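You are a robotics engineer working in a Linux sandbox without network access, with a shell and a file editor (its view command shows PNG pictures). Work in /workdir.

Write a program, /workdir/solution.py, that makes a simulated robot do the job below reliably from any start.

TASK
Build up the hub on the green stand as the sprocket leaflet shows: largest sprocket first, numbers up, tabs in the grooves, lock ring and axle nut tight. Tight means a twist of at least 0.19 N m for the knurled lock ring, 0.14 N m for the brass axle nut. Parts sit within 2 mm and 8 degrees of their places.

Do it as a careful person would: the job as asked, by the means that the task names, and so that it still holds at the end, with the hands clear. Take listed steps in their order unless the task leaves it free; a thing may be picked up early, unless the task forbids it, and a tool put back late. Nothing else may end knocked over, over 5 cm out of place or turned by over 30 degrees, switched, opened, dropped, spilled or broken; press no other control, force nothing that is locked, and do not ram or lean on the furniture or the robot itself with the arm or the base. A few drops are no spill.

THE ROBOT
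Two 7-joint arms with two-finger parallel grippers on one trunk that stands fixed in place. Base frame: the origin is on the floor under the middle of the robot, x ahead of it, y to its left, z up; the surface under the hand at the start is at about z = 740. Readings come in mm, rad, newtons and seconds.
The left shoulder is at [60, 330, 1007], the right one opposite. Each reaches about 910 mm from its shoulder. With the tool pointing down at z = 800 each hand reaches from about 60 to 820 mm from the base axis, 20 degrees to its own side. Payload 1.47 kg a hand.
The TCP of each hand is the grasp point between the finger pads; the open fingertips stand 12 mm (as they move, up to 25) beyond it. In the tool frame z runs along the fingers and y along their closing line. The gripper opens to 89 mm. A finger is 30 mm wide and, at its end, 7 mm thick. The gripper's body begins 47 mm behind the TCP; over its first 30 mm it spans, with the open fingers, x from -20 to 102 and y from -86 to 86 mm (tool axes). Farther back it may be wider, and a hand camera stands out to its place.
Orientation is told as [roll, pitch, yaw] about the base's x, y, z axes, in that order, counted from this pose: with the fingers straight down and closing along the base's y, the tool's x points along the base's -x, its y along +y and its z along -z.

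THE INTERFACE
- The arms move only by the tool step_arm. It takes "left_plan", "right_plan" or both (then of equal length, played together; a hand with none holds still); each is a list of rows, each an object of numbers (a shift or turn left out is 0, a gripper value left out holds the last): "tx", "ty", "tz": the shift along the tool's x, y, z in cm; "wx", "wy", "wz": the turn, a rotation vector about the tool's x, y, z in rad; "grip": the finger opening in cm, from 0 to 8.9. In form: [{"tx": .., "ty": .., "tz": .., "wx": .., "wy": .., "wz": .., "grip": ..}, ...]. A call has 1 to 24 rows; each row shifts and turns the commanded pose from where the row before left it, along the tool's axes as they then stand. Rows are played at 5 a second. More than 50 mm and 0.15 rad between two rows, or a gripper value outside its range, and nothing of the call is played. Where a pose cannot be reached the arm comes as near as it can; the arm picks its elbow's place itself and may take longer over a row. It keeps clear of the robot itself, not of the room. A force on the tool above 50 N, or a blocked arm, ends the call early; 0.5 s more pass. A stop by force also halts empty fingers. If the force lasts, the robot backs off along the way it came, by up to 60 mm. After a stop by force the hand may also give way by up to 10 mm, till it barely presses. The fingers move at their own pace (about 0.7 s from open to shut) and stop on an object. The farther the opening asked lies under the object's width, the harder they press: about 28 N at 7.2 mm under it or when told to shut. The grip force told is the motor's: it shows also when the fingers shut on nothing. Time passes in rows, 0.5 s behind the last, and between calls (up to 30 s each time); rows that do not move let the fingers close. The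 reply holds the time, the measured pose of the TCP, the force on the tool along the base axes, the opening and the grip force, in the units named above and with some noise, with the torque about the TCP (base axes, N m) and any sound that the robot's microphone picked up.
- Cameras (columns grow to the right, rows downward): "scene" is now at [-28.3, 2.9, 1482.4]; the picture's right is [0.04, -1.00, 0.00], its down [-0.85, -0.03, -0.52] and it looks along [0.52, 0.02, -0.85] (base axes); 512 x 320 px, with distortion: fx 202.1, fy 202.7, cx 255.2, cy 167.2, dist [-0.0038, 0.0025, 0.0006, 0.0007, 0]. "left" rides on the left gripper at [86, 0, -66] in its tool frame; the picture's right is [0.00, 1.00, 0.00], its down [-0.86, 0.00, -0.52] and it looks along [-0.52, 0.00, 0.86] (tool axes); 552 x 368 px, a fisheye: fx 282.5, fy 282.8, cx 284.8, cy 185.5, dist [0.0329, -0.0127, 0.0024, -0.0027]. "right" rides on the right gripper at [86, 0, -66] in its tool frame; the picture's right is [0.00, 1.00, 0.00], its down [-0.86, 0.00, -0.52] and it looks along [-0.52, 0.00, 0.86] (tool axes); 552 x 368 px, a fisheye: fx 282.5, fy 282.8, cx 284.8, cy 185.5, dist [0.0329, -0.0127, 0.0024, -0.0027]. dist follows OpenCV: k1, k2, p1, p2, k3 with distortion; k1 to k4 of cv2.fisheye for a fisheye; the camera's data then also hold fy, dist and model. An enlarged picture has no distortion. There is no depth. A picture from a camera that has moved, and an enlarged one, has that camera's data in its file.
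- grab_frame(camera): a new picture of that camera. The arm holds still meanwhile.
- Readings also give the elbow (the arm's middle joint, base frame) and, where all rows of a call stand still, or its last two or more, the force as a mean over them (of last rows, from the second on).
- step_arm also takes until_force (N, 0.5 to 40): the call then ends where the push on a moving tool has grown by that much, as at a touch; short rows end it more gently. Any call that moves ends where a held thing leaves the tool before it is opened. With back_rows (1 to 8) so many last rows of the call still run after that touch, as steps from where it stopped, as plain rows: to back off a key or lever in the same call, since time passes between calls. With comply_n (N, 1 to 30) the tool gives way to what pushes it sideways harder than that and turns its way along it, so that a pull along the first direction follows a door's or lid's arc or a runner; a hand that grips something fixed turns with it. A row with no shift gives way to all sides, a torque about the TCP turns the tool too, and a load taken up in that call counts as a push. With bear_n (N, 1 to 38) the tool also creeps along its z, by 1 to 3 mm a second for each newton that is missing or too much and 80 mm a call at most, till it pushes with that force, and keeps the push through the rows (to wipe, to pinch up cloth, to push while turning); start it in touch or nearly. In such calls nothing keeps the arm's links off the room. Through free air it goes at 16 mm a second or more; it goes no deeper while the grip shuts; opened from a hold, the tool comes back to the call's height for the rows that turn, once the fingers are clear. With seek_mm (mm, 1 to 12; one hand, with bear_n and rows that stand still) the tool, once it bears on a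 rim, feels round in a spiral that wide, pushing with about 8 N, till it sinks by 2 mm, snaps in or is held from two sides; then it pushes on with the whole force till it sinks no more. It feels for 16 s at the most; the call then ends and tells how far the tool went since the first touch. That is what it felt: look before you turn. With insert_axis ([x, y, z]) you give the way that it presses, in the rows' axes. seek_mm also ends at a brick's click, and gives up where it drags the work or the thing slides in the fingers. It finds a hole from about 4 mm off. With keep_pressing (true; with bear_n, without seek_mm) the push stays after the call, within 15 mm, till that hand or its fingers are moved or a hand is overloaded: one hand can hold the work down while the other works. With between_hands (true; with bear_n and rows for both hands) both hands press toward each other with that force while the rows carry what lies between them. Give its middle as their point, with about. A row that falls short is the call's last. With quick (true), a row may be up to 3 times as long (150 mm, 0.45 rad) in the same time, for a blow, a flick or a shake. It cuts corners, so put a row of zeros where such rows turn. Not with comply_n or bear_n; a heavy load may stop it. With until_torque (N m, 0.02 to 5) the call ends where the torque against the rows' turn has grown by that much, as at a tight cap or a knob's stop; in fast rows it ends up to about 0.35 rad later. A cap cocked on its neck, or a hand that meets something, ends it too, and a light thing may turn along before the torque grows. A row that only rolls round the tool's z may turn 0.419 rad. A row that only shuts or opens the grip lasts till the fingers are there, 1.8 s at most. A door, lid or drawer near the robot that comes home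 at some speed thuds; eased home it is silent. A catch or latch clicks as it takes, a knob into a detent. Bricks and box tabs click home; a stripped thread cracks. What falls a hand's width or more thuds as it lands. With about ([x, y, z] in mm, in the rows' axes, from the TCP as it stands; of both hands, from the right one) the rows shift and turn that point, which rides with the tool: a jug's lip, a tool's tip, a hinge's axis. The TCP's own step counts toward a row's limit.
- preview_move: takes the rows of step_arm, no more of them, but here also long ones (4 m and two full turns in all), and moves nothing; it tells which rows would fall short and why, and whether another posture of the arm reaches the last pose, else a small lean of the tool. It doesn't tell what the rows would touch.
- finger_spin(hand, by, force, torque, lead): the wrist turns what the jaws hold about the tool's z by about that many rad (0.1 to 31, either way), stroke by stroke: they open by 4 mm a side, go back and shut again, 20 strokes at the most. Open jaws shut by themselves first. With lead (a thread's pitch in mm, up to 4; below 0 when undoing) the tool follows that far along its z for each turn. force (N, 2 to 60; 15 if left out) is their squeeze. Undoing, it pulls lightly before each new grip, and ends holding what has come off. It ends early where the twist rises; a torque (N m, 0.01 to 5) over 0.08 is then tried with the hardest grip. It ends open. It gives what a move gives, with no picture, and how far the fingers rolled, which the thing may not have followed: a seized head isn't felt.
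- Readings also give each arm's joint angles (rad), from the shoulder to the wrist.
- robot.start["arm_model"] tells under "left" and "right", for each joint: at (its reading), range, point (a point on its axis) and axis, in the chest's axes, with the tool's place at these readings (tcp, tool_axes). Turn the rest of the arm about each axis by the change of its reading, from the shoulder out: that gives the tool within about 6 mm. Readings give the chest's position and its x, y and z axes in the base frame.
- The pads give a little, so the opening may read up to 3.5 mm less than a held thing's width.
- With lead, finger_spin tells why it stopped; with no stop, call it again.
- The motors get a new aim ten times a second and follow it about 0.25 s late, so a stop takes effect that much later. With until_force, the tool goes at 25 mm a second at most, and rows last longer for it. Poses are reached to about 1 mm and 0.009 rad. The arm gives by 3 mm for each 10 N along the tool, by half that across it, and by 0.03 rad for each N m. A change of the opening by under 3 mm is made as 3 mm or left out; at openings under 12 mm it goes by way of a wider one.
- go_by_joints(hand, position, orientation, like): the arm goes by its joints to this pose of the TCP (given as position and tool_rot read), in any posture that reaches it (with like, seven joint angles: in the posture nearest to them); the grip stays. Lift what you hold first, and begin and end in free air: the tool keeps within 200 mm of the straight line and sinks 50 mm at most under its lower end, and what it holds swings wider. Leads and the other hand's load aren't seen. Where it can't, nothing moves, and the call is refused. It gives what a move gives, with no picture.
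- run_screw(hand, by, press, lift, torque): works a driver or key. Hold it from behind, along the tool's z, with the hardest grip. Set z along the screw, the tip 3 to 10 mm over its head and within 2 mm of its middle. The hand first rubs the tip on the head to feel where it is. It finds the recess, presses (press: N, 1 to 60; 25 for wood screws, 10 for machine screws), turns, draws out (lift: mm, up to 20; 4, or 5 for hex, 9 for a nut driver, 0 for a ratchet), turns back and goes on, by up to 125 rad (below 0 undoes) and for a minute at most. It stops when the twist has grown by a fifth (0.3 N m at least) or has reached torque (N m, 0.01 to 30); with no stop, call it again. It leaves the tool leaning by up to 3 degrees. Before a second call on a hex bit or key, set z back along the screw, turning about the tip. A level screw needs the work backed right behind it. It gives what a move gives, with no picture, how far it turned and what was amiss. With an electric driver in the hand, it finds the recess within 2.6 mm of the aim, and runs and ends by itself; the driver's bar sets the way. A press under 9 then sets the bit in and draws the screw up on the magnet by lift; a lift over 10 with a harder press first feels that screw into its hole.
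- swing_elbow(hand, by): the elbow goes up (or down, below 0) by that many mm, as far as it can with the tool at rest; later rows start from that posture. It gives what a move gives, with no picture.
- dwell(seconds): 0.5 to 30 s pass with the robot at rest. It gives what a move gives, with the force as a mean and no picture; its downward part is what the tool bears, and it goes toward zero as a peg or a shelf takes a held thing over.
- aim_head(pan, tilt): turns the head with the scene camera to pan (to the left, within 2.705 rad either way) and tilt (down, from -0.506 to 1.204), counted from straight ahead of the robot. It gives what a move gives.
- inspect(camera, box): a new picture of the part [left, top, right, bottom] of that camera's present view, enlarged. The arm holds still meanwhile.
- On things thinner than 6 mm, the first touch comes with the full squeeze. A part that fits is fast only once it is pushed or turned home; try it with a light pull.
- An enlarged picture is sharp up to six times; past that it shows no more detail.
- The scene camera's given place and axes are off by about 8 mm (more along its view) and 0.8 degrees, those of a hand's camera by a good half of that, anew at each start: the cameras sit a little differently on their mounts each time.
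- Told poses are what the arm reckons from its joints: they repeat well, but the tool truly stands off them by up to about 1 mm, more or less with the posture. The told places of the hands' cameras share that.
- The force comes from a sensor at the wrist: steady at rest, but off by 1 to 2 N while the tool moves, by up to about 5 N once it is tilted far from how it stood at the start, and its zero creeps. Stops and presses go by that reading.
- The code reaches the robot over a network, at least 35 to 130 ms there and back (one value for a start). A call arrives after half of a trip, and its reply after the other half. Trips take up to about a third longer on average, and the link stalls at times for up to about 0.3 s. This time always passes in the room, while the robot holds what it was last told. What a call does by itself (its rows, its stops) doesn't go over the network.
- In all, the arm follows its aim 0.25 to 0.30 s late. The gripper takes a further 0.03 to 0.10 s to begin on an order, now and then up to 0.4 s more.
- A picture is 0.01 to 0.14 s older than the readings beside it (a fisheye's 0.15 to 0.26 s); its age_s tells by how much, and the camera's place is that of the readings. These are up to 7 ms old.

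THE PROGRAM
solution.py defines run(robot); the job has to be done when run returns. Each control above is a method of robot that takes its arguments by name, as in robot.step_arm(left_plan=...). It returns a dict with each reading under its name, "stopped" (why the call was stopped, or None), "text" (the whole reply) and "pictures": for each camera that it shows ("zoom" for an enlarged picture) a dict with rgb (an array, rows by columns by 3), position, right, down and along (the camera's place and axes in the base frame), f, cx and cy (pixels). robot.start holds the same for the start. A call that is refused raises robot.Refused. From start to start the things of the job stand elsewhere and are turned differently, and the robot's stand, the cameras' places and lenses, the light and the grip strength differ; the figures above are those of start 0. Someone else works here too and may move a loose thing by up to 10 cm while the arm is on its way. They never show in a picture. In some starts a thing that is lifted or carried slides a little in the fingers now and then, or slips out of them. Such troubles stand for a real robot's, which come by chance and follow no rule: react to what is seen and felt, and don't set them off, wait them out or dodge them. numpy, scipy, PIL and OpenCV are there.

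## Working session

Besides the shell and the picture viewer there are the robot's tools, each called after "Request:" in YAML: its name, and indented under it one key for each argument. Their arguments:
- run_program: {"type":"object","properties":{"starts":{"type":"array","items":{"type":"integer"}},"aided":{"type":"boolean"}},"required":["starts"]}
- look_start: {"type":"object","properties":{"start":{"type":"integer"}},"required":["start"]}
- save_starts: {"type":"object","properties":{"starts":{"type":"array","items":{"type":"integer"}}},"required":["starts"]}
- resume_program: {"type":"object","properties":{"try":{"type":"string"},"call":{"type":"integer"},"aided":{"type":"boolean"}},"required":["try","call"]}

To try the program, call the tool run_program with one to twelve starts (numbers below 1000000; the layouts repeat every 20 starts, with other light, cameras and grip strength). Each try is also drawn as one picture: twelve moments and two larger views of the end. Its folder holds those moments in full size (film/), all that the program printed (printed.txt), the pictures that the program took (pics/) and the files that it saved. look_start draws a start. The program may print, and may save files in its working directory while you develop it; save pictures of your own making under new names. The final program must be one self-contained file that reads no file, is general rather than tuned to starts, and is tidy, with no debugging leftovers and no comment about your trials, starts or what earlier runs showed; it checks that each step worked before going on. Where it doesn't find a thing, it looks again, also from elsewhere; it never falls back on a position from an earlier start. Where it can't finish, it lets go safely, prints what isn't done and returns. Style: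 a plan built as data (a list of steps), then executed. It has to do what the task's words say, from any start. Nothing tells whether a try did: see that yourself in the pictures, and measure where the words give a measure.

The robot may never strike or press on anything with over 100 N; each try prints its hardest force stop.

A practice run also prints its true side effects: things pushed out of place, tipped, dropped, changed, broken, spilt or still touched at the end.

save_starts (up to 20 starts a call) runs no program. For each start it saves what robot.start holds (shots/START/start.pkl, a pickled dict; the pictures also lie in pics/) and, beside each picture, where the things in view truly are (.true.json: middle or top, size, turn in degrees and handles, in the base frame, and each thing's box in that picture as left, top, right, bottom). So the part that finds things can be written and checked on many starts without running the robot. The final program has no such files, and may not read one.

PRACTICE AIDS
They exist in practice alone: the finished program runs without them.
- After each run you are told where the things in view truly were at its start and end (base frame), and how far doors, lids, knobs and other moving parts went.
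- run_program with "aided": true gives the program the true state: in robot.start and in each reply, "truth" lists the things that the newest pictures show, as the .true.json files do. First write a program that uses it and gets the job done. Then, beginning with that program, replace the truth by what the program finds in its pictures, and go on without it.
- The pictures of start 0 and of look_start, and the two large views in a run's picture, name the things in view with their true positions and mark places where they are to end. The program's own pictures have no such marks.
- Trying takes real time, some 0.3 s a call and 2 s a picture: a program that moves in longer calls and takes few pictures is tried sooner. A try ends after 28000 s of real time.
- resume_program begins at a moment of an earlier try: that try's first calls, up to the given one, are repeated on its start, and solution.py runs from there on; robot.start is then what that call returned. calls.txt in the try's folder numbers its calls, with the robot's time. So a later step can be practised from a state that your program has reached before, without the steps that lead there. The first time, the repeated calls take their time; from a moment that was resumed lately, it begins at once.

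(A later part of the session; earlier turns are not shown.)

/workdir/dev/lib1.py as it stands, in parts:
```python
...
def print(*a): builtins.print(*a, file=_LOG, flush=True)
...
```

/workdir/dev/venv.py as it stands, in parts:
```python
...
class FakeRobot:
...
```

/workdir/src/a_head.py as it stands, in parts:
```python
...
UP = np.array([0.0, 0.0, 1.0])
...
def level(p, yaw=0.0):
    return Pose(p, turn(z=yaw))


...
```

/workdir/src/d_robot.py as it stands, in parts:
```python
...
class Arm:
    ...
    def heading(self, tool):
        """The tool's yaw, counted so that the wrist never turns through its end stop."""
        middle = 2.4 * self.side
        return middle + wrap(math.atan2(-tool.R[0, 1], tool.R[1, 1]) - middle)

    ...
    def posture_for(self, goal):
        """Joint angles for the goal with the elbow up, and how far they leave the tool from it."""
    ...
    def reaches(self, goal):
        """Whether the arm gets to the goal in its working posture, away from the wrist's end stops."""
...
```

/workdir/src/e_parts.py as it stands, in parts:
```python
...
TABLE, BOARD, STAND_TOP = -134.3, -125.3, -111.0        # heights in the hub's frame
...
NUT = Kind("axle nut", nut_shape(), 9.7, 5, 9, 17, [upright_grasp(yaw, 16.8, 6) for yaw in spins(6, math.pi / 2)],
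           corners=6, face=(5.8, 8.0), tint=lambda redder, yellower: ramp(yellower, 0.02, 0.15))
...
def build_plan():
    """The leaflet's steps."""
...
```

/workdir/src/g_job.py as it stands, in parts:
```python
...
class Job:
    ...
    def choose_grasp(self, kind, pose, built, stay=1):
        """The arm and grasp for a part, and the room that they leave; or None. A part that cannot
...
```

```bash
cd /workdir && ls -d runs/* 2>/dev/null | tail -15; ls; cat dev/venv.py; cat dev/resume.py; cat dev/t21.py
```

```text
runs/062_start517
runs/062_start518
runs/062_start519
runs/063_start515
runs/064_start515
runs/064_start610
runs/064_start611
runs/064_start612
runs/064_start613
runs/064_start614
runs/064_start615
runs/064_start616
runs/064_start617
runs/064_start618
runs/064_start619
__pycache__
bak
dev
pics
runs
shots
solution.py
src
start0
import pickle,glob,sys,time,os
for _f in sorted(glob.glob('/workdir/src/[a-z]_*.py')): exec(open(_f).read())
np.set_printoptions(suppress=True, precision=2, linewidth=200)
def note(*a): print('   *', *[np.round(x, 2) if isinstance(x, (float, np.floating, np.ndarray)) else x for x in a])
def ld(s,n,run='019'): return pickle.load(open(f'/workdir/runs/{run}_start{s}/{n}.pkl','rb'))
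def draw(view,shape,pose,col=(255,0,255),scale=1,im=None):
    if im is None: im=cv2.resize(view.rgb,None,fx=scale,fy=scale,interpolation=cv2.INTER_CUBIC).copy()
    P,T=shape(pose.inv(view.camera.p)); uv=view.pixels(pose(P)); uv=uv[view.shows(uv)]
    for u,v in (uv+.5)*scale-.5: im[int(round(v)),int(round(u))]=col; im[int(round(v))-1,int(round(u))]=col
    return im
def show(ims,cols,out='/tmp/a.png',size=None):
    if size: ims=[cv2.resize(i,(size,int(size*i.shape[0]/i.shape[1])),interpolation=cv2.INTER_AREA) for i in ims]
    h=max(i.shape[0] for i in ims); w=max(i.shape[1] for i in ims); W=np.zeros((h*((len(ims)+cols-1)//cols),w*cols,3),np.uint8)
    for k,i in enumerate(ims): W[k//cols*h:k//cols*h+i.shape[0],k%cols*w:k%cols*w+i.shape[1]]=i
    cv2.imwrite(out,W[...,::-1])
STARTS=[0,1,4,5,6,8,10,12]
def mounts(): return {k:Pose(*v) for k,v in pickle.load(open('/tmp/mounts.pkl','rb')).items()}
def hv(s,n,run='019'):
    z=ld(s,n,run); return hand_view(z,Pose(*z['tcp']),MOUNTS[s,n.split('_')[0]],z['w']),z
def lv(path):
    z=pickle.load(open(path,'rb')); z['rgb']=cv2.imdecode(z['png'],1)
    if 'tool' in z:
        T=Pose(*z['tool']); v=hand_view(z,T,T.inv*Pose(*z['cam']),z['w']); v.tool=T
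    else: v=View(z,Pose(*z['cam']))
    v.z=z; return v
class FakeRobot:
    Refused=KeyError
    def __init__(s,n=0): s.start=pickle.load(open(f'/workdir/shots/{n}/start.pkl','rb'))
import re
def tagged(run,pat,step=None):
    """(view, line) for the notes that match, within steps whose title matches"""
    n=0; on=step is None; out=[]
    for l in open(f'/workdir/runs/{run}/log.txt').read().split('\n'):
        m=re.match(r'# ?(\d+)',l)
        if m: n=int(m[1])
        if step and '=====' in l: on=bool(re.search(step,l))
        if on and re.search(r'\* '+pat,l):
            for k in (1,2):
                f=f'/workdir/runs/{run}/v{n+k+(pat.startswith("hub")):03d}.pkl'
                if os.path.exists(f): out.append((lv(f),l)); break
    return out
def hubz(run):
    l=[l for l in open(f'/workdir/runs/{run}/log.txt') if 'head error' in l][0]
    return np.array([float(x) for x in re.findall(r'-?\d+\.?\d*',l)[:3]])

def patch_start(robot):
    st = robot.start; st.setdefault("arm_model", {"left": {"at": [1.06029, -0.51173, -0.39392, 2.03785, -0.18989, 1.58144, -2.43124], "range": [[-3.05433, 3.05433], [-2.02458, 2.05949], [-3.05433, 3.05433], [-0.05236, 3.15905], [-3.05433, 3.05433], [-1.65806, 3.10669], [-3.05433, 3.05433]], "point": [[60.0, 330.0, 0.0], [60.0, 330.0, 0.0], [-10.1, 455.2, 255.5], [28.1, 428.2, 279.2], [296.6, 216.4, 359.2], [296.6, 216.4, 359.2], [354.3, 166.9, 262.2]], "axis": [[0.0, 0.0, -1.0], [0.8725, 0.4887, 0.0], [0.2393, -0.4273, -0.8719], [0.6422, 0.7432, -0.1879], [-0.758, 0.6522, -0.0112], [0.6522, 0.7581, 0.0008], [-0.001, -0.0002, 1.0]], "slides": [False, False, False, False, False, False, False], "tcp": [354.4, 166.9, 112.4], "tool_axes": [[-1.0, 0.0, -0.001], [0.0, 1.0, 0.0002], [0.001, 0.0002, -1.0]]}, "right": {"at": [1.38562, -0.57666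, -0.83933, 2.20487, -0.42761, 1.36537, -2.41554], "range": [[-3.05433, 3.05433], [-2.02458, 2.05949], [-3.05433, 3.05433], [-0.05236, 3.15905], [-3.05433, 3.05433], [-1.65806, 3.10669], [-3.05433, 3.05433]], "point": [[60.0, -330.0, 0.0], [60.0, -330.0, 0.0], [30.6, -487.0, 245.6], [74.4, -465.3, 264.7], [357.1, -257.0, 264.2], [357.1, -257.0, 264.2], [414.0, -206.5, 167.2]], "axis": [[0.0, 0.0, 1.0], [-0.9829, 0.1842, 0.0], [-0.1004, -0.5359, 0.8383], [-0.5416, 0.7362, 0.4057], [0.7319, 0.6504, -0.2033], [-0.6643, 0.7474, -0.0004], [0.0008, 0.0002, -1.0]], "slides": [False, False, False, False, False, False, False], "tcp": [414.1, -206.5, 17.4], "tool_axes": [[-1.0, -0.0006, -0.0008], [-0.0006, 1.0, 0.0002], [0.0008, 0.0002, -1.0]]}})
    st["pictures"] = {c: robot.grab_frame(camera=c)["pictures"][c] for c in ("scene", "left", "right")}
def run(robot):
    kinds, h, short = SPROCKETS[::-1][:6], SHOULDER, []
    for k in kinds: short.append(Step(k, BODY_TOP, h)); h += k.height
    plan = short + [s for s in build_plan() if s.kind not in kinds]
    patch_start(robot); job = Job(robot, plan); job.done = 3
    job.hub = job.bench = level([485.18, -39.29, 874.72], 0.001); job.head_error = np.array([10, -0.3, 0])
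    job.hubs = {job.arms[0]: job.hub, job.arms[1]: level([485.02, -40.36, 874.85], 0.002)}
    job.places = [level([0, 0, s.top], y) for s, y in zip(plan, (-2.09, 2.09, -2.09))]
    for arm in job.arms: arm.calibrate()
    note('review', job.attempt(job.review, plan[3]))
    job.fit(plan[3]); job.withdraw()
```

```bash
cd /workdir && cat src/b_shapes.py; cat dev/final.sh dev/mk.sh dev/keys.py
```

```text
# ---------------------------------------------------------------- shapes
# A shape is a function of the eye's place (in the thing's frame, origin on its top face) that
# gives points on the edges to be seen from there, and their directions.

def path(corners, spacing=1.0, trim=0.25):
    """Points and directions along a polyline, leaving out its very corners."""
    points, tangents = [], []
    for a, b in zip(np.array(corners[:-1], float), np.array(corners[1:], float)):
        length = np.linalg.norm(b - a)
        n = max(1, round((length - 2 * trim) / spacing))
        share = (trim + (np.arange(n) + 0.5) / n * (length - 2 * trim)) / length
        points.append(a + share[:, None] * (b - a)), tangents.append(np.tile((b - a) / length, (n, 1)))
    return np.vstack(points), np.vstack(tangents)


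def arc(radius, z=0.0, start=0.0, end=2 * math.pi, spacing=1.0):
    n = max(2, round(abs(end - start) * radius / spacing))
    a = start + (np.arange(n) + 0.5) / n * (end - start)
    return (np.stack([radius * np.cos(a), radius * np.sin(a), z + 0 * a], 1),
            np.stack([-np.sin(a), np.cos(a), 0 * a], 1) * np.sign(end - start))


def polar(radius, angle, z=0.0):
    return radius * math.cos(angle), radius * math.sin(angle), z


def joined(*edges):
    return np.vstack([e[0] for e in edges]), np.vstack([e[1] for e in edges])


def repeated(edges, count, first=0.0):
    spins = [turn(z=first + 2 * math.pi * k / count).T for k in range(count)]
    return joined(*[(edges[0] @ spin, edges[1] @ spin) for spin in spins])


def finger_shape(opening):
    """The outline of both fingers as the hand's camera sees it, in the tool frame."""
    lines = [[(15, 6.96, -11), (15, 6.96, -4)], [(14.3, 5.3, -0.9), (14.3, 2, -0.9)],
             [(11, -0.03, -0.68), (-10, -0.03, -0.68)], [(-15.18, -0.07, -5), (-15.18, -0.07, -32)],
             [(6.85, 13.96, -26), (6.85, 13.96, -12)], [(6.85, 12.5, -10.59), (6.85, 9.5, -10.59)]]
    points, tangents = joined(*[path(np.add(line, [0, opening / 2, fingertip(opening)]), 0.5) for line in lines])
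    edges = joined((points, tangents), (points * [1, -1, 1], tangents * [1, -1, 1]))
    return lambda eye: edges


def backwards(edges):
    return edges[0], -edges[1]


def sides(eye, radius, low, high):
    """The two outlines of an upright cylinder."""
    towards, spread = math.atan2(eye[1], eye[0]), math.acos(radius / max(radius, math.hypot(*eye[:2])))
    angles = towards - spread, towards + spread
    return joined(*[path([polar(radius, a, low), polar(radius, a, high)]) for a in angles])


def unhidden(shape, columns, pose=Pose()):
    """The shape of a thing at this pose, less what upright tubes (inner, outer, low, high) on the z axis hide."""
    def seen(eye):
        points, tangents = shape(eye)
        start, ray, keep = pose(points), pose(eye) - pose(points), np.ones(len(points), bool)
        for inner, outer, low, high in columns:
            first, last = (np.maximum((z - start[:, 2]) / ray[:, 2], 0) for z in (low, high))
            nearest = np.clip(-(start * ray)[:, :2].sum(1) / (ray[:, :2] ** 2).sum(1), first, last)
            radii = [np.linalg.norm(start[:, :2] + t[:, None] * ray[:, :2], axis=1) for t in (nearest, first, last)]
            keep &= (start[:, 2] > high - 0.05) | (radii[0] > outer - 0.15) | (np.max(radii, 0) < inner)
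        return points[keep], tangents[keep]
    return seen


def plate(outline, thickness, bore=None):
    """A flat part: its outline (material on the left), and the foot of the walls that face the eye."""
    points, tangents = outline
    outward = np.cross(tangents, UP)

    def seen(eye):
        facing = ((eye - points) * outward).sum(1) > 0.1 * np.linalg.norm(eye - points, axis=1)
        return joined(outline, (points[facing] - thickness * UP, tangents[facing]), *([bore] if bore else []))
    return seen


def windows(inner, outer, inner_angle, first):
    """Six windows between spokes."""
    a, b = inner_angle, math.radians(20.85)
    return repeated(joined(arc(inner, 0, -a, a), path([polar(inner, a), polar(outer, b)]),
                           arc(outer, 0, b, -b), path([polar(outer, -b), polar(inner, -a)])), 6, first)


def pitch_radius(teeth):
    return 6.35 / math.sin(math.pi / teeth)


def sprocket_shape(teeth):
    """A sprocket with its number and a tab towards -x and a tooth towards -y."""
    pitch, half, tab = pitch_radius(teeth), math.pi / teeth, 0.167
    flank = [(pitch + 2.25, 0.83, 0), polar(pitch - 3.27, half - 2.07 / pitch), polar(pitch - 4.05, half)]
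    tooth = path([np.multiply(q, [1, -1, 1]) for q in flank[::-1]] + flank)
    third = joined(path([polar(17.5, -tab), polar(15.6, -tab), polar(15.6, tab), polar(17.5, tab)], 0.6),
                   arc(17.5, 0, tab, 2 * math.pi / 3 - tab))
    edges = [repeated(tooth, teeth, -math.pi / 2), backwards(repeated(third, 3, math.pi))]
    if teeth >= 19:
        edges.append(windows(23.43, pitch - 10.7, math.radians(15.73), math.pi / 6))
    return plate(joined(*edges), 1.9)


def guard_shape():
    return plate(joined(arc(61.5), backwards(arc(17.45)), windows(27.8, 51.7, math.radians(17.8), 0)), 1.9)


def ring_shape(outer, inner, height):
    spacing = min(1.0, outer / 16)
    flat = plate(arc(outer, spacing=spacing), height, arc(inner, spacing=spacing))
    return lambda eye: joined(flat(eye), sides(eye, outer, -height, 0)) if height > 5 else flat(eye)


def sleeve_shape():
    """The sleeve as seen from any side, with both edges of the chamfers that face the eye."""
    def seen(eye):
        towards = math.atan2(eye[1], eye[0])
        edges = [sides(eye, 9.0, -11.5, -0.5)]
        for z, inwards in ((0.0, -1), (-12.0, 1)):
            edges.append(arc(9.0, z + 0.45 * inwards, towards - 1.45, towards + 1.45, 0.8))
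            if (z - eye[2]) * inwards > 0.2 * np.linalg.norm(eye):
                edges += [arc(8.57, z, spacing=0.8), arc(5.62, z, spacing=0.8),
                          arc(5.3, z + 0.33 * inwards, towards + 1.64, towards + 4.64, 0.8)]
        return joined(*edges)
    return seen


def posed(shape, pose):
    """The shape of a thing that lies at this pose."""
    def seen(eye):
        points, tangents = shape(pose.inv(eye))
        return pose(points), tangents @ pose.R.T
    return seen


def nut_shape():
    """The nut with two of its flats facing along x."""
    return plate(path([polar(9.66, math.pi / 6 + k * math.pi / 3) for k in range(7)], 0.5), 9.0, arc(5.26, spacing=0.5))


# The hub's frame lies on top of the grooved body, with a groove towards -x.
SHOULDER, BODY_TOP, THREAD_TOP, AXLE_TOP = -37.2, 0.8, 10.8, 36.6
HUB_COLUMNS = [(0, 4.9, THREAD_TOP, AXLE_TOP - 1.1), (0, 13.6, 0, THREAD_TOP),
               (0, 17.14, -37.9, 0), (0, 20.56, -43.04, -37.9)]


def hub_top_shape(eye):
    """The axle and the top of the lock ring's thread."""
    towards = math.atan2(eye[1], eye[0])
    return joined(arc(13.3, THREAD_TOP, spacing=0.7), arc(4.8, THREAD_TOP, towards - 1.3, towards + 1.3, 0.5),
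                  arc(3.87, AXLE_TOP, spacing=0.7), arc(4.92, 35.5, towards + 1.7, towards + 4.58, 0.7),
                  sides(eye, 4.87, 19, 35), sides(eye, 4.8, 11, 17))


def hub_shape():
    half, hole = 0.2, arc(1.12, -43, spacing=0.7)
    groove = joined(*[path([polar(17.1, a, -37.6), polar(17.1, a, -1)]) for a in (-half, half)])
    land = arc(17.1, 0, half, 2 * math.pi / 3 - half)
    body = joined(arc(28.93, -43), repeated((hole[0] + [24.4, 0, 0], hole[1]), 18, math.pi / 2), arc(20.56, -37.6),
                  repeated(joined(groove, land), 3, math.pi))
    return unhidden(lambda eye: joined(body, sides(eye, 17.1, -37.6, 0), hub_top_shape(eye)), HUB_COLUMNS)
cd /workdir; cat src/[a-z]_*.py | grep -v "^ *note(" > solution.py; python3 -m py_compile solution.py
cd /workdir; cat src/[a-z]_*.py dev/hooks.py $@ > solution.py; python3 -m py_compile solution.py

KEYS = {0: (447.8, 223.9, 1018.0), 1: (406.3, 495.5, 1102.2), 2: (393.2, 244.8, 1120.9), 3: (354.5, 167.2, 1119.5), 4: (388.4, 251.5, 1077.9), 5: (516.9, 86.9, 1046.3), 6: (376.9, 106.5, 1071.3), 7: (422.5, 189.4, 1082.1), 8: (477.8, 347.6, 1046.2), 9: (328.7, 212.7, 1123.8), 10: (441.7, 138.4, 1031.3), 11: (455.0, 215.2, 1050.7), 12: (448.8, 112.3, 1026.9), 13: (393.7, 243.3, 1084.5), 14: (425.0, 316.3, 1048.6), 15: (425.8, 181.5, 1027.5), 16: (343.7, 187.4, 1123.6), 17: (425.3, 182.3, 1036.4), 18: (372.7, 118.4, 1073.1), 19: (429.1, 171.4, 1030.2)}
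def layout(robot): return min(KEYS, key=lambda s: math.dist(KEYS[s], robot.start["left_position"]))
```

```bash
cd /workdir/runs/064_start614 && ls; cat printed.txt; sed -n '530,640p' calls.txt | cut -c1-170
```

```text
calls.txt
film
film.png
pics
printed.txt
solution.py
giving up: the axle nut is nowhere to be seen within reach
not fitted: axle nut
530 1060.2 s inspect
531 1062.8 s step_arm
532 1068.1 s step_arm
533 1069.4 s step_arm
534 1142.7 s finger_spin
535 1144.3 s step_arm
536 1145.8 s step_arm
537 1147.5 s step_arm
538 1147.6 s inspect
539 1148.3 s preview_move
540 1152.1 s step_arm
541 1152.2 s preview_move
542 1155.5 s step_arm
543 1155.6 s inspect
544 1162.0 s preview_move
545 1163.5 s step_arm
546 1163.6 s inspect
547 1171.0 s preview_move
548 1172.5 s step_arm
549 1175.2 s step_arm
550 1175.3 s inspect
551 1176.9 s step_arm
552 1179.0 s step_arm
553 1180.5 s step_arm
554 1182.1 s step_arm
555 1183.6 s step_arm
556 1183.8 s preview_move
557 1189.3 s step_arm
558 1190.5 s step_arm
559 1190.7 s inspect
560 1191.0 s inspect
561 1192.9 s step_arm
562 1194.2 s step_arm
563 1198.3 s step_arm
564 1199.8 s step_arm
565 1204.2 s step_arm
566 1205.3 s step_arm
567 1206.8 s step_arm
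568 1208.5 s step_arm
569 1208.6 s inspect
570 1209.5 s preview_move
571 1214.0 s step_arm
572 1214.1 s preview_move
573 1216.6 s step_arm
574 1216.7 s inspect
575 1225.0 s preview_move
576 1225.1 s preview_move
577 1229.0 s step_arm
578 1229.1 s inspect
579 1232.5 s preview_move
580 1236.0 s step_arm
581 1236.1 s inspect
582 1239.5 s preview_move
583 1243.0 s step_arm
584 1243.1 s inspect
585 1246.3 s preview_move
586 1250.6 s step_arm
587 1250.7 s inspect
588 1253.6 s preview_move
589 1258.3 s step_arm
590 1258.4 s inspect
591 1258.5 s inspect
592 1258.7 s inspect
593 1258.8 s inspect
594 1258.9 s inspect
595 1259.0 s inspect
596 1260.8 s preview_move
597 1262.3 s step_arm
598 1262.4 s preview_move
599 1266.7 s step_arm
600 1266.8 s inspect
601 1267.1 s preview_move
602 1269.2 s step_arm
603 1269.3 s inspect
604 1270.4 s preview_move
605 1273.9 s step_arm
606 1274.0 s inspect
607 1282.0 s preview_move
608 1284.4 s step_arm
609 1284.6 s inspect
610 1292.3 s preview_move
611 1295.2 s step_arm
612 1295.3 s inspect
613 1303.1 s preview_move
614 1305.6 s step_arm
615 1305.7 s inspect
616 1312.1 s preview_move
617 1315.0 s step_arm
618 1315.1 s inspect
619 1323.2 s preview_move
620 1326.7 s step_arm
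621 1326.8 s preview_move
622 1329.9 s step_arm
623 1330.0 s inspect
624 1338.4 s preview_move
625 1340.9 s step_arm
626 1341.0 s inspect
627 1349.2 s preview_move
628 1352.0 s step_arm
629 1352.1 s inspect
630 1357.3 s preview_move
631 1359.7 s step_arm
632 1359.8 s inspect
633 1368.2 s preview_move
634 1370.5 s step_arm
635 1370.6 s preview_move
636 1374.3 s step_arm
637 1374.4 s inspect
638 1382.2 s preview_move
639 1384.5 s step_arm
640 1384.6 s inspect
```

```bash
cd /workdir/runs/064_start614 && ls pics | grep png | tr '\n' ' '; cat pics/629_zoom.json; cat ../../dev/sheet2.py; ls ../../shots/14 ../../shots/14/pics; python3 -c "
import json
for f in ['scene']:
    d=json.load(open('/workdir/shots/14/pics/000_%s.true.json'%f))
    for t in (d if isinstance(d,list) else d.get('things',d)): print(str(t)[:200])
"
```

```text
000_left.png 000_right.png 000_scene.png 004_zoom.png 005_zoom.png 006_zoom.png 007_zoom.png 008_zoom.png 009_zoom.png 010_zoom.png 015_zoom.png 017_zoom.png 020_zoom.png 023_zoom.png 027_zoom.png 035_zoom.png 037_zoom.png 040_zoom.png 043_zoom.png 050_zoom.png 057_zoom.png 064_zoom.png 067_zoom.png 071_zoom.png 075_zoom.png 082_zoom.png 086_zoom.png 090_zoom.png 095_zoom.png 099_zoom.png 105_zoom.png 109_zoom.png 113_zoom.png 114_zoom.png 115_zoom.png 116_zoom.png 117_zoom.png 118_zoom.png 122_zoom.png 126_zoom.png 129_zoom.png 133_zoom.png 137_zoom.png 146_zoom.png 147_zoom.png 157_zoom.png 160_zoom.png 164_zoom.png 173_zoom.png 174_zoom.png 182_zoom.png 186_zoom.png 192_zoom.png 200_zoom.png 201_zoom.png 209_zoom.png 215_zoom.png 219_zoom.png 227_zoom.png 228_zoom.png 236_zoom.png 242_zoom.png 246_zoom.png 254_zoom.png 255_zoom.png 263_zoom.png 266_zoom.png 271_zoom.png 279_zoom.png 280_zoom.png 289_zoom.png 295_zoom.png 298_zoom.png 303_zoom.png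 311_zoom.png 312_zoom.png 320_zoom.png 325_zoom.png 329_zoom.png 338_zoom.png 339_zoom.png 347_zoom.png 356_zoom.png 359_zoom.png 363_zoom.png 371_zoom.png 372_zoom.png 381_zoom.png 387_zoom.png 392_zoom.png 397_zoom.png 405_zoom.png 406_zoom.png 418_zoom.png 423_zoom.png 427_zoom.png 435_zoom.png 436_zoom.png 444_zoom.png 447_zoom.png 451_zoom.png 459_zoom.png 460_zoom.png 468_zoom.png 472_zoom.png 476_zoom.png 484_zoom.png 485_zoom.png 493_zoom.png 496_zoom.png 500_zoom.png 508_zoom.png 509_zoom.png 515_zoom.png 520_zoom.png 525_zoom.png 533_zoom.png 534_zoom.png 540_zoom.png 543_zoom.png 548_zoom.png 556_zoom.png 557_zoom.png 566_zoom.png 569_zoom.png 573_zoom.png 582_zoom.png 583_zoom.png 592_zoom.png 597_zoom.png 600_zoom.png 604_zoom.png 613_zoom.png 614_zoom.png 624_zoom.png 629_zoom.png 633_zoom.png 636_zoom.png 639_zoom.png 642_zoom.png 645_zoom.png 646_zoom.png 647_zoom.png 648_zoom.png 649_zoom.png 650_zoom.png 655_zoom.png 659_zoom.png 662_zoom.png 665_zoom.png 668_zoom.png 671_zoom.png 674_zoom.png 679_zoom.png 683_zoom.png 686_zoom.png 689_zoom.png 694_zoom.png 697_zoom.png 700_zoom.png 706_zoom.png 709_zoom.png 712_zoom.png 716_zoom.png 719_zoom.png 722_zoom.png 726_zoom.png 730_zoom.png 734_zoom.png 738_zoom.png 741_zoom.png 744_zoom.png 747_zoom.png {"position": [267.8, -341.2, 1044.0], "right": [1.0, -0.0016, -0.0014], "down": [-0.0011, -0.9561, 0.2929], "along": [-0.0019, -0.2929, -0.9561], "f": 444.1, "cx": 263.3, "cy": 382.5, "age_s": 0.198}import cv2,glob,json,numpy as np,os,sys
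run,a,b,out=sys.argv[1],int(sys.argv[2]),int(sys.argv[3]),sys.argv[4]; S=int(sys.argv[5]) if len(sys.argv)>5 else 200; C=1600//S
fs=sorted(glob.glob(f'/workdir/runs/{run}/pics/*.png'))[a:b or None]; ims=[]
for f in fs:
    im=cv2.imread(f); k=S/max(im.shape[:2]); im=cv2.resize(im,None,fx=k,fy=k,interpolation=cv2.INTER_AREA); W=np.zeros((S,S,3),np.uint8); W[:im.shape[0],:im.shape[1]]=im[:S,:S]; cv2.putText(W,os.path.basename(f)[:3],(4,18),0,0.6,(0,255,255),2); ims.append(W)
ims+=[ims[0]*0]*(-len(ims)%C); cv2.imwrite(out,np.vstack([np.hstack(ims[i:i+C]) for i in range(0,len(ims),C)]))
../../shots/14:
pics
start.pkl

../../shots/14/pics:
000_left.json
000_left.png
000_left.true.json
000_right.json
000_right.png
000_right.true.json
000_scene.json
000_scene.png
000_scene.true.json
{'name': 'spoke guard', 'centre': [468.0, 320.0, 762.0], 'size': [124.0, 124.0, 2.0], 'yaw': -90.0, 'tilt': 0, 'foot_top_z': [761.0, 763.0], 'box': [179, 126, 208, 150]}
{'name': 'twenty-eight-tooth sprocket', 'centre': [472.0, 170.0, 762.0], 'size': [118.0, 118.0, 2.0], 'yaw': -90.0, 'tilt': 0, 'foot_top_z': [761.0, 763.0], 'box': [215, 129, 243, 153]}
{'name': 'spacer ring', 'centre': [252.0, 231.0, 760.0], 'size': [41.0, 42.0, 3.0], 'yaw': -90.0, 'tilt': 0, 'foot_top_z': [759.0, 762.0], 'box': [195, 182, 207, 193]}
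{'name': 'twenty-four-tooth sprocket', 'centre': [475.0, -290.0, 762.0], 'size': [102.0, 102.0, 2.0], 'yaw': -90.0, 'tilt': 0, 'foot_top_z': [761.0, 763.0], 'box': [329, 142, 355, 163]}
{'name': 'spacer ring', 'centre': [258.0, 161.0, 760.0], 'size': [41.0, 42.0, 3.0], 'yaw': -90.0, 'tilt': 0, 'foot_top_z': [759.0, 762.0], 'box': [215, 183, 227, 194]}
{'name': 'twenty-one-tooth sprocket', 'centre': [310.0, 315.0, 762.0], 'size': [90.0, 90.0, 2.0], 'yaw': -90.0, 'tilt': 0, 'foot_top_z': [761.0, 763.0], 'box': [172, 161, 195, 182]}
{'name': 'spacer ring', 'centre': [258.0, 91.0, 760.0], 'size': [41.0, 42.0, 3.0], 'yaw': -90.0, 'tilt': 0, 'foot_top_z': [759.0, 762.0], 'box': [233, 186, 245, 197]}
{'name': 'nineteen-tooth sprocket', 'centre': [485.0, -160.0, 762.0], 'size': [82.0, 82.0, 2.0], 'yaw': -90.0, 'tilt': 0, 'foot_top_z': [761.0, 763.0], 'box': [300, 138, 319, 155]}
{'name': 'spacer ring', 'centre': [258.0, -73.0, 760.0], 'size': [41.0, 42.0, 3.0], 'yaw': -90.0, 'tilt': 0, 'foot_top_z': [759.0, 762.0], 'box': [279, 191, 291, 203]}
{'name': 'seventeen-tooth sprocket', 'centre': [345.0, 189.0, 762.0], 'size': [73.0, 74.0, 2.0], 'yaw': -90.0, 'tilt': 0, 'foot_top_z': [761.0, 763.0], 'box': [208, 159, 227, 176]}
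{'name': 'spacer ring', 'centre': [265.0, -141.0, 760.0], 'size': [41.0, 42.0, 3.0], 'yaw': -90.0, 'tilt': 0, 'foot_top_z': [759.0, 762.0], 'box': [297, 192, 310, 203]}
{'name': 'fifteen-tooth sprocket', 'centre': [385.0, -141.0, 762.0], 'size': [65.0, 66.0, 2.0], 'yaw': -90.0, 'tilt': 0, 'foot_top_z': [761.0, 763.0], 'box': [296, 160, 313, 175]}
{'name': 'spacer ring', 'centre': [268.0, -209.0, 760.0], 'size': [41.0, 42.0, 3.0], 'yaw': -90.0, 'tilt': 0, 'foot_top_z': [759.0, 762.0], 'box': [317, 193, 329, 204]}
{'name': 'thirteen-tooth sprocket', 'centre': [262.0, 9.0, 762.0], 'size': [57.0, 58.0, 2.0], 'yaw': -90.0, 'tilt': 0, 'foot_top_z': [761.0, 763.0], 'box': [254, 186, 270, 200]}
{'name': 'spacer ring', 'centre': [280.0, -277.0, 760.0], 'size': [41.0, 42.0, 3.0], 'yaw': -90.0, 'tilt': 0, 'foot_top_z': [759.0, 762.0], 'box': [336, 192, 348, 204]}
{'name': 'twelve-tooth sprocket', 'centre': [368.0, -236.0, 762.0], 'size': [53.0, 54.0, 2.0], 'yaw': -90.0, 'tilt': 0, 'foot_top_z': [761.0, 763.0], 'box': [322, 168, 337, 181]}
```

```bash
cd /workdir && cat > /tmp/q1.py <<'E'
exec(open('/workdir/dev/venv.py').read())
job=Job(FakeRobot(14),build_plan()); job.done=18
job.hub=job.bench=level([385,10,874.7],0.05)
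import json
for p in ([268,-341],[276,-345],[260,-330],[285,-340]):
  for yaw in (0,0.5):
    pose=level([*p,874.7+BOARD+13],yaw)
    c=job.choose_grasp(NUT,pose,18)
    print(p,yaw,c and (c[0].name,c[0].heading(pose*c[1].tool),c[2]))
    arm=job.arms[1]
    for g in NUT.grasps:
        t=pose*g.tool
        print('   ',round(arm.heading(t),2),[ (np.round(a[0],2),round(a[1],1)) for a in (arm.posture_for(t),arm.posture_for(t+150*UP))],arm.reaches(t),arm.reaches(t+150*UP))
E
python3 /tmp/q1.py; python3 - <<'E'
import json,glob
for s in range(20):
    out={}
    for c in ('scene','left','right'):
        try: d=json.load(open(f'/workdir/shots/{s}/pics/000_{c}.true.json'))
        except Exception as e: continue
        for t in (d if isinstance(d,list) else d.get('things',d)):
            if any(k in t['name'] for k in ('nut','hub','sleeve','lock')): out[t['name']]=t['centre']
    print(s,out)
E
```

```text
[268, -341] 0 None
    -4.71 [(array([ 0.12, -0.56, -0.3 ,  3.15, -0.31,  0.55,  1.7 ]), np.float64(0.0)), (array([ 0.29, -1.04, -0.3 ,  2.87, -0.27,  1.3 ,  1.78]), np.float64(0.0))] False True
    -3.67 [(array([ 0.12, -0.56, -0.3 ,  3.15, -0.31,  0.55,  0.65]), np.float64(0.0)), (array([ 0.29, -1.04, -0.3 ,  2.87, -0.27,  1.3 ,  0.73]), np.float64(0.0))] False True
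    -2.62 [(array([ 0.12, -0.56, -0.3 ,  3.15, -0.31,  0.55, -0.39]), np.float64(0.0)), (array([ 0.29, -1.04, -0.3 ,  2.87, -0.27,  1.3 , -0.31]), np.float64(0.0))] False True
    -1.57 [(array([ 0.12, -0.56, -0.3 ,  3.15, -0.31,  0.55, -1.44]), np.float64(0.0)), (array([ 0.29, -1.04, -0.3 ,  2.87, -0.27,  1.3 , -1.36]), np.float64(0.0))] False True
    -0.52 [(array([ 0.12, -0.56, -0.3 ,  3.15, -0.31,  0.55, -2.49]), np.float64(0.0)), (array([ 0.29, -1.04, -0.3 ,  2.87, -0.27,  1.3 , -2.41]), np.float64(0.0))] False True
    0.52 [(array([ 0.12, -0.56, -0.3 ,  3.15, -0.31,  0.55,  2.75]), np.float64(0.0)), (array([ 0.29, -1.04, -0.3 ,  2.87, -0.27,  1.3 ,  2.83]), np.float64(0.0))] False False
[268, -341] 0.5 None
    -4.21 [(array([ 0.12, -0.56, -0.3 ,  3.15, -0.31,  0.55,  1.2 ]), np.float64(0.0)), (array([ 0.29, -1.04, -0.3 ,  2.87, -0.27,  1.3 ,  1.28]), np.float64(0.0))] False True
    -3.17 [(array([ 0.12, -0.56, -0.3 ,  3.15, -0.31,  0.55,  0.15]), np.float64(0.0)), (array([ 0.29, -1.04, -0.3 ,  2.87, -0.27,  1.3 ,  0.23]), np.float64(0.0))] False True
    -2.12 [(array([ 0.12, -0.56, -0.3 ,  3.15, -0.31,  0.55, -0.89]), np.float64(0.0)), (array([ 0.29, -1.04, -0.3 ,  2.87, -0.27,  1.3 , -0.81]), np.float64(0.0))] False True
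    -1.07 [(array([ 0.12, -0.56, -0.3 ,  3.15, -0.31,  0.55, -1.94]), np.float64(0.0)), (array([ 0.29, -1.04, -0.3 ,  2.87, -0.27,  1.3 , -1.86]), np.float64(0.0))] False True
    -0.02 [(array([ 0.12, -0.56, -0.3 ,  3.15, -0.31,  0.55,  3.3 ]), np.float64(0.0)), (array([ 0.29, -1.04, -0.3 ,  2.87, -0.27,  1.3 ,  3.38]), np.float64(0.0))] False False
    -5.26 [(array([ 0.12, -0.56, -0.3 ,  3.15, -0.31,  0.55,  2.25]), np.float64(0.0)), (array([ 0.29, -1.04, -0.3 ,  2.87, -0.27,  1.3 ,  2.33]), np.float64(0.0))] False True
0 {}
1 {}
2 {}
3 {}
4 {}
5 {}
6 {}
7 {}
8 {}
9 {}
10 {}
11 {}
12 {}
13 {}
14 {}
15 {}
16 {}
17 {}
18 {}
19 {}Traceback (most recent call last):
  File "/tmp/q1.py", line 8, in <module>
    c=job.choose_grasp(NUT,pose,18)
  File "<string>", line 351, in choose_grasp
  File "<string>", line 351, in <genexpr>
  File "<string>", line 372, in best_grasp
  File "<string>", line 203, in follows
  File "<string>", line 25, in __call__
AttributeError: 'FakeRobot' object has no attribute 'preview_move'
```

```bash
cd /workdir/runs/064_start611 && cat printed.txt; ls film; awk '$1>=440 && $1<=475' calls.txt; ls pics | grep png | awk -F_ '$1>480 && $1<560' | tr '\n' ' '; for p in 495 499 508 511; do cat pics/${p}_zoom.json; echo; done; python3 - <<'E'
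import cv2,numpy as np
ims=[cv2.resize(cv2.imread(f'pics/{p}_zoom.png'),(520,520)) for p in (499,508,511)]
cv2.imwrite('/tmp/a.png',np.hstack(ims))
E
```

```text
trying again: the fingers did not close on the 12-tooth sprocket as they should
giving up: the 12-tooth sprocket is nowhere to be seen within reach
not fitted: 12-tooth sprocket, lock ring, sleeve, axle nut
00_0s.png
01_32s.png
02_80s.png
03_121s.png
04_175s.png
05_258s.png
06_408s.png
07_565s.png
08_745s.png
09_875s.png
10_1036s.png
11_1217s.png
440 823.7 s step_arm
441 823.8 s inspect
442 825.5 s preview_move
443 828.9 s step_arm
444 829.0 s inspect
445 830.7 s preview_move
446 833.9 s step_arm
447 836.5 s step_arm
448 836.6 s inspect
449 838.2 s step_arm
450 840.4 s step_arm
451 841.9 s step_arm
452 843.2 s step_arm
453 848.7 s step_arm
454 851.5 s step_arm
455 853.0 s preview_move
456 856.0 s step_arm
457 856.1 s inspect
458 860.8 s preview_move
459 863.0 s step_arm
460 863.1 s inspect
461 871.7 s preview_move
462 875.3 s step_arm
463 875.4 s inspect
464 880.2 s preview_move
465 883.4 s step_arm
466 883.5 s inspect
467 889.5 s preview_move
468 892.7 s step_arm
469 892.8 s inspect
470 897.3 s preview_move
471 900.5 s step_arm
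472 900.6 s inspect
473 905.3 s preview_move
474 908.5 s step_arm
475 908.6 s inspect
484_zoom.png 485_zoom.png 491_zoom.png 495_zoom.png 499_zoom.png 508_zoom.png 511_zoom.png 515_zoom.png 518_zoom.png 521_zoom.png 524_zoom.png 527_zoom.png 528_zoom.png 529_zoom.png 530_zoom.png 531_zoom.png 532_zoom.png 537_zoom.png 543_zoom.png 548_zoom.png 551_zoom.png 554_zoom.png 557_zoom.png {"position": [531.6, -148.4, 910.3], "right": [0.9858, -0.1677, -0.003], "down": [-0.1421, -0.8439, 0.5173], "along": [-0.0893, -0.5096, -0.8558], "f": 826.7, "cx": 288.4, "cy": 285.8, "age_s": 0.228}
{"position": [503.0, -151.0, 871.8], "right": [0.9846, 0.1749, 0.0013], "down": [0.1493, -0.8442, 0.5149], "along": [0.0912, -0.5067, -0.8573], "f": 1034.0, "cx": 297.5, "cy": 124.2, "age_s": 0.217}
{"position": [532.8, -151.3, 927.1], "right": [0.9851, -0.172, -0.002], "down": [-0.1589, -0.9145, 0.3723], "along": [-0.0658, -0.3664, -0.9281], "f": 885.9, "cx": 287.6, "cy": 172.2, "age_s": 0.23}
{"position": [518.3, -235.2, 1044.5], "right": [1.0, -0.0002, 0.0015], "down": [-0.0006, -0.9574, 0.2888], "along": [0.0013, -0.2888, -0.9574], "f": 454.1, "cx": 283.8, "cy": 387.8, "age_s": 0.209}
```

View /tmp/a.png

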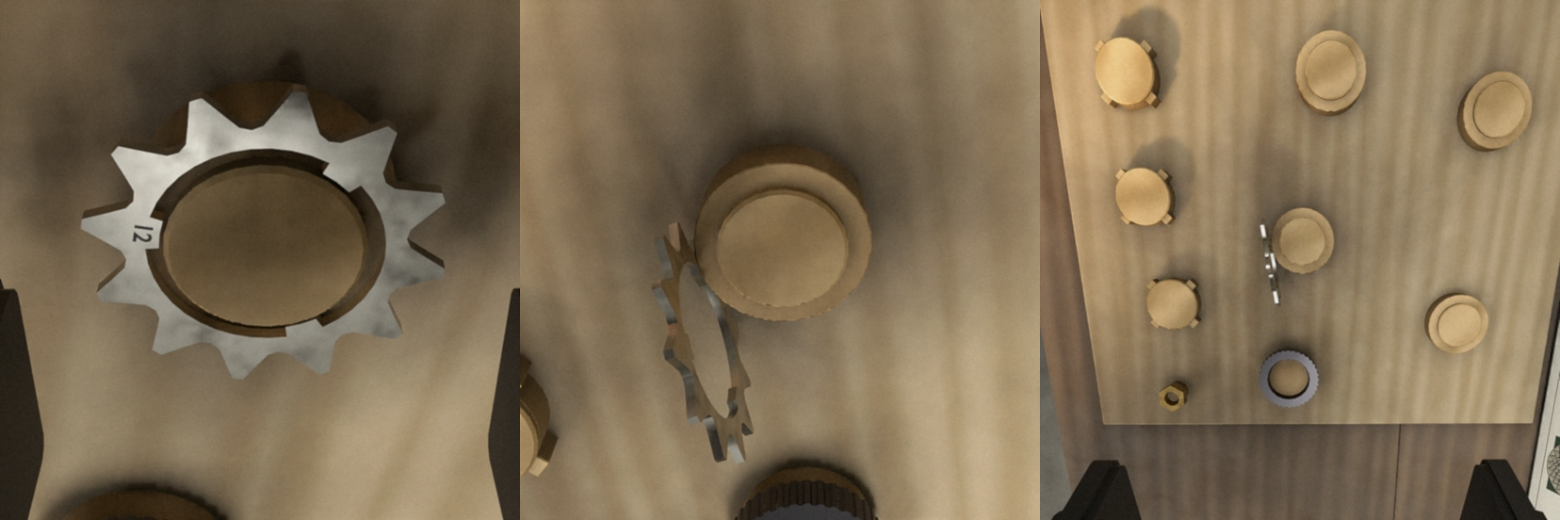

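```bash
cd /workdir && cat runs/06[124]*/printed.txt | sort | uniq -c | sort -rn; grep -l "giving up" runs/0[3-6]*/printed.txt | while read f; do echo "$f: $(grep 'giving up' $f | head -1)"; done; grep -h "\* thread" runs/05*/log.txt runs/04*/log.txt 2>/dev/null| tail -12; grep -h -A12 "===== 15" runs/0[45]*/log.txt | grep -E "closed|again" | tail -40; cat dev/hooks.py; ls dev
```

```text
     28 the hub is built up, with the lock ring and the axle nut tight
     11 trying again: the part slipped out of the right hand
      3 trying again: the part slipped out of the left hand
      3 trying again: the fingers do not get down to the axle nut
      2 trying again: the sleeve is no longer where it was
      1 trying again: the spacer ring is no longer where it was
      1 trying again: the hub is not where it was
      1 trying again: the fingers did not close on the spacer ring as they should
      1 trying again: the fingers did not close on the 12-tooth sprocket as they should
      1 trying again: the axle nut slipped out
      1 not fitted: sleeve, axle nut
      1 not fitted: axle nut
      1 not fitted: 12-tooth sprocket, lock ring, sleeve, axle nut
      1 giving up: the sleeve is nowhere to be seen within reach
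      1 giving up: the axle nut is nowhere to be seen within reach
      1 giving up: the 12-tooth sprocket is nowhere to be seen within reach
runs/034_start107/printed.txt: giving up: the 13-tooth sprocket did not get home
runs/034_start110/printed.txt: giving up: the 17-tooth sprocket did not get home
runs/034_start116/printed.txt: giving up: the 12-tooth sprocket did not get home
runs/045_start403/printed.txt: giving up: the 12-tooth sprocket did not get home
runs/062_start515/printed.txt: giving up: the sleeve is nowhere to be seen within reach
runs/064_start611/printed.txt: giving up: the 12-tooth sprocket is nowhere to be seen within reach
runs/064_start614/printed.txt: giving up: the axle nut is nowhere to be seen within reach
   * thread [0.23 0.07 4.34] 0.75
   * thread [ 0.1   0.06 28.6 ] 22.8
   * thread [-0.01  0.15  4.61] 0.75
   * thread [ 0.06  0.04 28.57] 22.8
   * thread [ 0.05 -0.03  4.22] 0.75
   * thread [-0.21  0.34 28.77] 22.8
   * thread [ 0.13 -0.27  4.47] 0.75
   * thread [ 0.03  0.14 28.68] 22.8
   * again [ 418.54 -235.28  763.42] -0.0 0.01 0.54 0.88
   * closed 0.04 0.54 [-1.7 -0.1 -0.7]
   * again [ 418.11 -334.98  763.  ] 0.0 0.0 0.85 0.9
   * closed 0.26 0.44 [-1.4 -0.3 -0.5]
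   * again [ 417.8  -185.77  762.95] -0.0 0.0 0.82 0.89
   * closed 0.21 0.34 [-0.5 -0.3  0.3]
   * again [ 518.26 -234.85  762.93] -0.0 0.01 0.85 0.92
   * closed -0.47 0.34 [ 0.  -0.3  1.2]


# ======== dev hooks
import builtins, pickle, time as _time
np.set_printoptions(suppress=True, precision=2, linewidth=200)
_LOG = open('log.txt', 'a')
def log(*a): builtins.print(*a, file=_LOG, flush=True)
_N = [0, 0]
_call = Link.__call__
def _logged(self, control, **a):
    _N[0] += 1
    try: r = _call(self, control, **a)
    except Trouble as e: log('#', _N[0], control, 'REFUSED', e); raise
    h = a.get('hand') or ('left' if 'left_plan' in a else 'right' if 'right_plan' in a else None)
    if control == 'preview_move': 'every row is in reach' in r['text'] or log('#', _N[0], 'PREVIEW', r['text'][:400])
    elif h:
        extra = {k: v for k, v in a.items() if k not in ('hand', 'left_plan', 'right_plan', 'like', 'position', 'orientation')}
        log(f"#{_N[0]} t={r['time']} {control[:4]} {h[0]} n={len(a.get(h+'_plan', []))} {extra or ''} p{r[h+'_position']} r{r[h+'_tool_rot']} F{r[h+'_wrist_force']} T{r[h+'_torque']} w={r[h+'_grip_width']} gf={r[h+'_finger_force']} q7={r[h+'_joint angles'][6]} {(r['stopped'] or '').replace('the force on the tool changed by as much as was asked; the commanded pose now lies on the row','F').replace(' hand)',')').replace('stopped in row','STOP')[:400].split(chr(39)+'s line')[0]} {r.get('sound', '')}")
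        if control == 'finger_spin': log('   ', {k: v for k, v in r.items() if not k.startswith(('left', 'right', 'chest', 'head', 'text', 'pictures', 'truth'))})
    return r
Link.__call__ = _logged
_vinit = View.__init__
def _vsave(self, picture, camera):
    _vinit(self, picture, camera); self.n = _N[0]
View.__init__ = _vsave
def dump(name, view, **more):
    ok, buf = cv2.imencode('.png', view.rgb)
    pickle.dump(dict(png=buf, f=view.f, cx=view.centre[0], cy=view.centre[1], cam=(view.camera.p, view.camera.R), **more), open(name + '.pkl', 'wb'))
_look = Arm.look
def _looked(self, point, radius):
    v = _look(self, point, radius); dump(f'v{_N[0]:03d}', v, tool=(self.pose.p, self.pose.R), w=self.opening, P=np.array(point), arm=self.name); return v
Arm.look = _looked
_hlook = Head.look
def _hlooked(self, points=None):
    v = _hlook(self, points)
    if v is not None: dump(f'h{_N[0]:03d}', v)
    return v
Head.look = _hlooked
def note(*a): log('   *', *[np.round(x, 2) if isinstance(x, (float, np.floating, np.ndarray)) else x for x in a])
_survey = Job.survey
def _surveyed(self, *a):
    _survey(self, *a); note('hub', self.hub.p, self.hub.yaw, 'head error', self.head_error, [(h.p, round(h.yaw, 3)) for h in self.hubs.values()])
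    for k in dict.fromkeys(s.kind for s in self.sightings): note(k.name, *[f'{s.score:.2f}{(s.pose.p - self.hub.p)[:2].round()}' for s in self.sightings if s.kind is k])
Job.survey = _surveyed
def print(*a):
    if not str(a[0]).startswith('trying again'): builtins.print(*a)
bundle.py
cal.py
drops.py
e1.py
e10.py
e11.py
e12.py
e13.py
e14.py
e15.py
e16.py
e17.py
e18.py
e2.py
e20.py
e21.py
e22.py
e23.py
e24.py
e25.py
e26.py
e27.py
e28.py
e29.py
e3.py
e30.py
e31.py
e32.py
e33.py
e4.py
e5.py
e6.py
e7.py
e8.py
e9.py
ed.py
env.py
final.sh
flat.py
hooks.py
keys.py
labels.py
lib0.py
lib1.py
lib2.py
m1.py
m2.py
meas.py
mk.sh
mont.py
pv.py
res.py
resume.py
seg.sh
sh1.py
sheet.py
sheet2.py
sum.sh
t1.py
t10.py
t11.py
t12.py
t13.py
t14.py
t15.py
t16.py
t17.py
t18.py
t19.py
t2.py
t20.py
t21.py
t3.py
t4.py
t5.py
t6.py
t7.py
t8.py
t9.py
venv.py
vis.py
```

```bash
cd /workdir && grep -l SLEEVE dev/t*.py; cat dev/t14.py | head -40; cat dev/ed.py; cat dev/sum.sh; grep -n "SLEEVE" src/*.py
```

```text
dev/t11.py
dev/t2.py
dev/t6.py

def subplan(kinds):
    full, plan = build_plan(), []
    for kind in kinds:
        step = [s for s in full if s.kind is kind][0]; full.remove(step)
        plan.append(step)
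    return plan + full

def lay(job, x, y):
    hold = job.hold; lying = hold.arm.aim * hold.part
    goal = level(job.bench([x, y, BOARD + hold.kind.height]), lying.yaw)
    tools = [goal * turn_ * hold.part.inv for turn_ in yawed([0, .5, -.5, 1, -1, 2, -2, 3])]
    job.put_down([t for t in tools if hold.arm.reaches(t) and job.room(job.swept(t, hold.grasp), [0, 0], 0) > 2])

BASE = dict(pitch=0.0, inset=15, to=30, start=0)
VARIANTS = [dict(to=10), dict(to=18), dict(pitch=0.16, inset=12, to=18), dict(pitch=0.45, inset=2, to=28, start=8), dict(pitch=0.8, inset=0, to=28, start=8), dict(pitch=0.8, inset=0, to=23, start=8)]
LIMIT = 9 * 60

def trial(job, arm, kind, pose, v, heading):
    grasps = [corner_grasp(yaw, v['pitch'], v['start'], 4, v['inset']) for yaw in spins(6)]
    grasp = min(grasps, key=lambda g: abs(arm.heading(pose * g.tool) - heading))
    tool = pose * grasp.tool
    arm.move(tool + 12 * UP, opening=v['start']); arm.grip(v['start'])
    arm.feel(tool + -2 * UP, 2.5, step=1.5); top = arm.aim
    z0 = arm.pose.p[2]
    out = [arm.pose([-15, 0, fingertip(arm.opening)])[2] - pose.p[2], arm.reading("wrist_force")[2]]
    arm.play([{}] * 3, bear_n=3) if False else None
    rows, arm.aim = arm.rows_through([top + -1.0 * UP], 2); arm.play(rows + [{}, {}])
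    arm.grip(v['to']); w = arm.opening
    out += [w, float(arm.reading("finger_force")), arm.pose.p[2] - z0, arm.reading("wrist_force")[2]]
    arm.aim = Pose(arm.pose.p, top.R); held = 0
    if w < v['to'] - 1:
        rows, arm.aim = arm.rows_through([top + 8 * UP], 4); up = top + 20 * UP
        more, arm.aim = arm.rows_through([up], 8); st = arm.play(rows + more + [{}] * 2)
        if abs(arm.opening - w) < 0.9:
            held = 1
            sway = [up * Pose([0, 10 * s, 0], turn(0.05 * s, 0.05 * s, 0.15 * s)) for s in (1, -1, 1, -1, 1, -1)] + [up]
            rows, arm.aim = arm.rows_through(sway, 10); st = arm.play(rows + [{}] * 2)
            if abs(arm.opening - w) < 0.9: held = 2
        out += [arm.opening, float(arm.reading("finger_force"))]
def sub(path, old, new, count=1):
    s=open(path).read(); assert old in s, (path, old[:60]); open(path,'w').write(s.replace(old,new,count))
def between(path, a, b, new):
    s=open(path).read(); i=s.index(a); j=s.index(b,i) if b else len(s); open(path,'w').write(s[:i]+new+s[j:])
A,B,C,R,P,F,G=['/workdir/src/'+n for n in ('a_head.py','b_shapes.py','c_vision.py','d_robot.py','e_parts.py','f_find.py','g_job.py')]
for d in "$@"; do echo "## $d"; grep '\*' $d/log.txt | grep -E '=====|hub \[[ -]*[0-9]\.|rim|axle \[|UNFOLD|peck|down|seat|TROUBLE|GIVING|spun|thread|round' | cut -c6-140 | sed -E 's/  +/ /g; s/\[ /[/g; s/ \]/]/g; s/seat [a-z0-9 -]*\[/seat [/; s/True/T/; s/False/F/; s/-tooth sprocket/T/; s/peck \[[^]]*\]/p/; s/([0-9]\.[0-9])[0-9]+([] ])/\1\2/g; s/^down \[[^ ]* [^ ]* ([^]]*)\]/d \1/; s/^(hub \[[^ ]* [^ ]*) [^]]*\]/\1]/' | awk '/=====/{printf "\n%s %s: ",$2,$3; next} {printf "%s|",$0}'; echo; done
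src/e_parts.py:127:SLEEVE = Kind("sleeve", sleeve_shape(), 9, 5.3, 12, 17,
src/e_parts.py:159:                   Step(SLEEVE, AXLE_TOP, THREAD_TOP),
src/e_parts.py:160:                   Step(NUT, AXLE_TOP, THREAD_TOP + SLEEVE.height, torque=0.2)]
src/f_find.py:124:    for variants in [[way] for way in ways] if kind is SLEEVE else [ways]:
src/g_job.py:244:            if best_of(fits)[1] < (0.7 if tilt < 0.2 or kind is SLEEVE else 0.75):
src/g_job.py:337:        if kind is SLEEVE and pose.tilt > 0.2:
src/g_job.py:574:            sighting = self.find(SLEEVE)
src/g_job.py:575:            choice = self.choose_grasp(SLEEVE, sighting.pose, len(self.plan))
src/g_job.py:577:                self.remember(SLEEVE, sighting.pose)
src/g_job.py:600:        if hold.kind is SLEEVE and hold.part.inv(CAMERA_MOUNT.p)[2] < -SLEEVE.height / 2:
src/g_job.py:601:            hold.part = hold.part * Pose([0, 0, -SLEEVE.height], turn(x=math.pi))
src/g_job.py:608:        for hold.yaw in others if hold.kind is SLEEVE else [first] + others:
src/g_job.py:626:        pose, support = refine([(view, shape)], expected, leeway(kind, 2, 0.05 if kind is SLEEVE else 1, 0.03))
src/g_job.py:742:        if self.underside()[2] > max(lowest + 4, step.mouth - 6 if step.kind is SLEEVE else lowest):
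src/g_job.py:885:                    self.attempt(self.trace, SLEEVE, self.working.pose.p)
```

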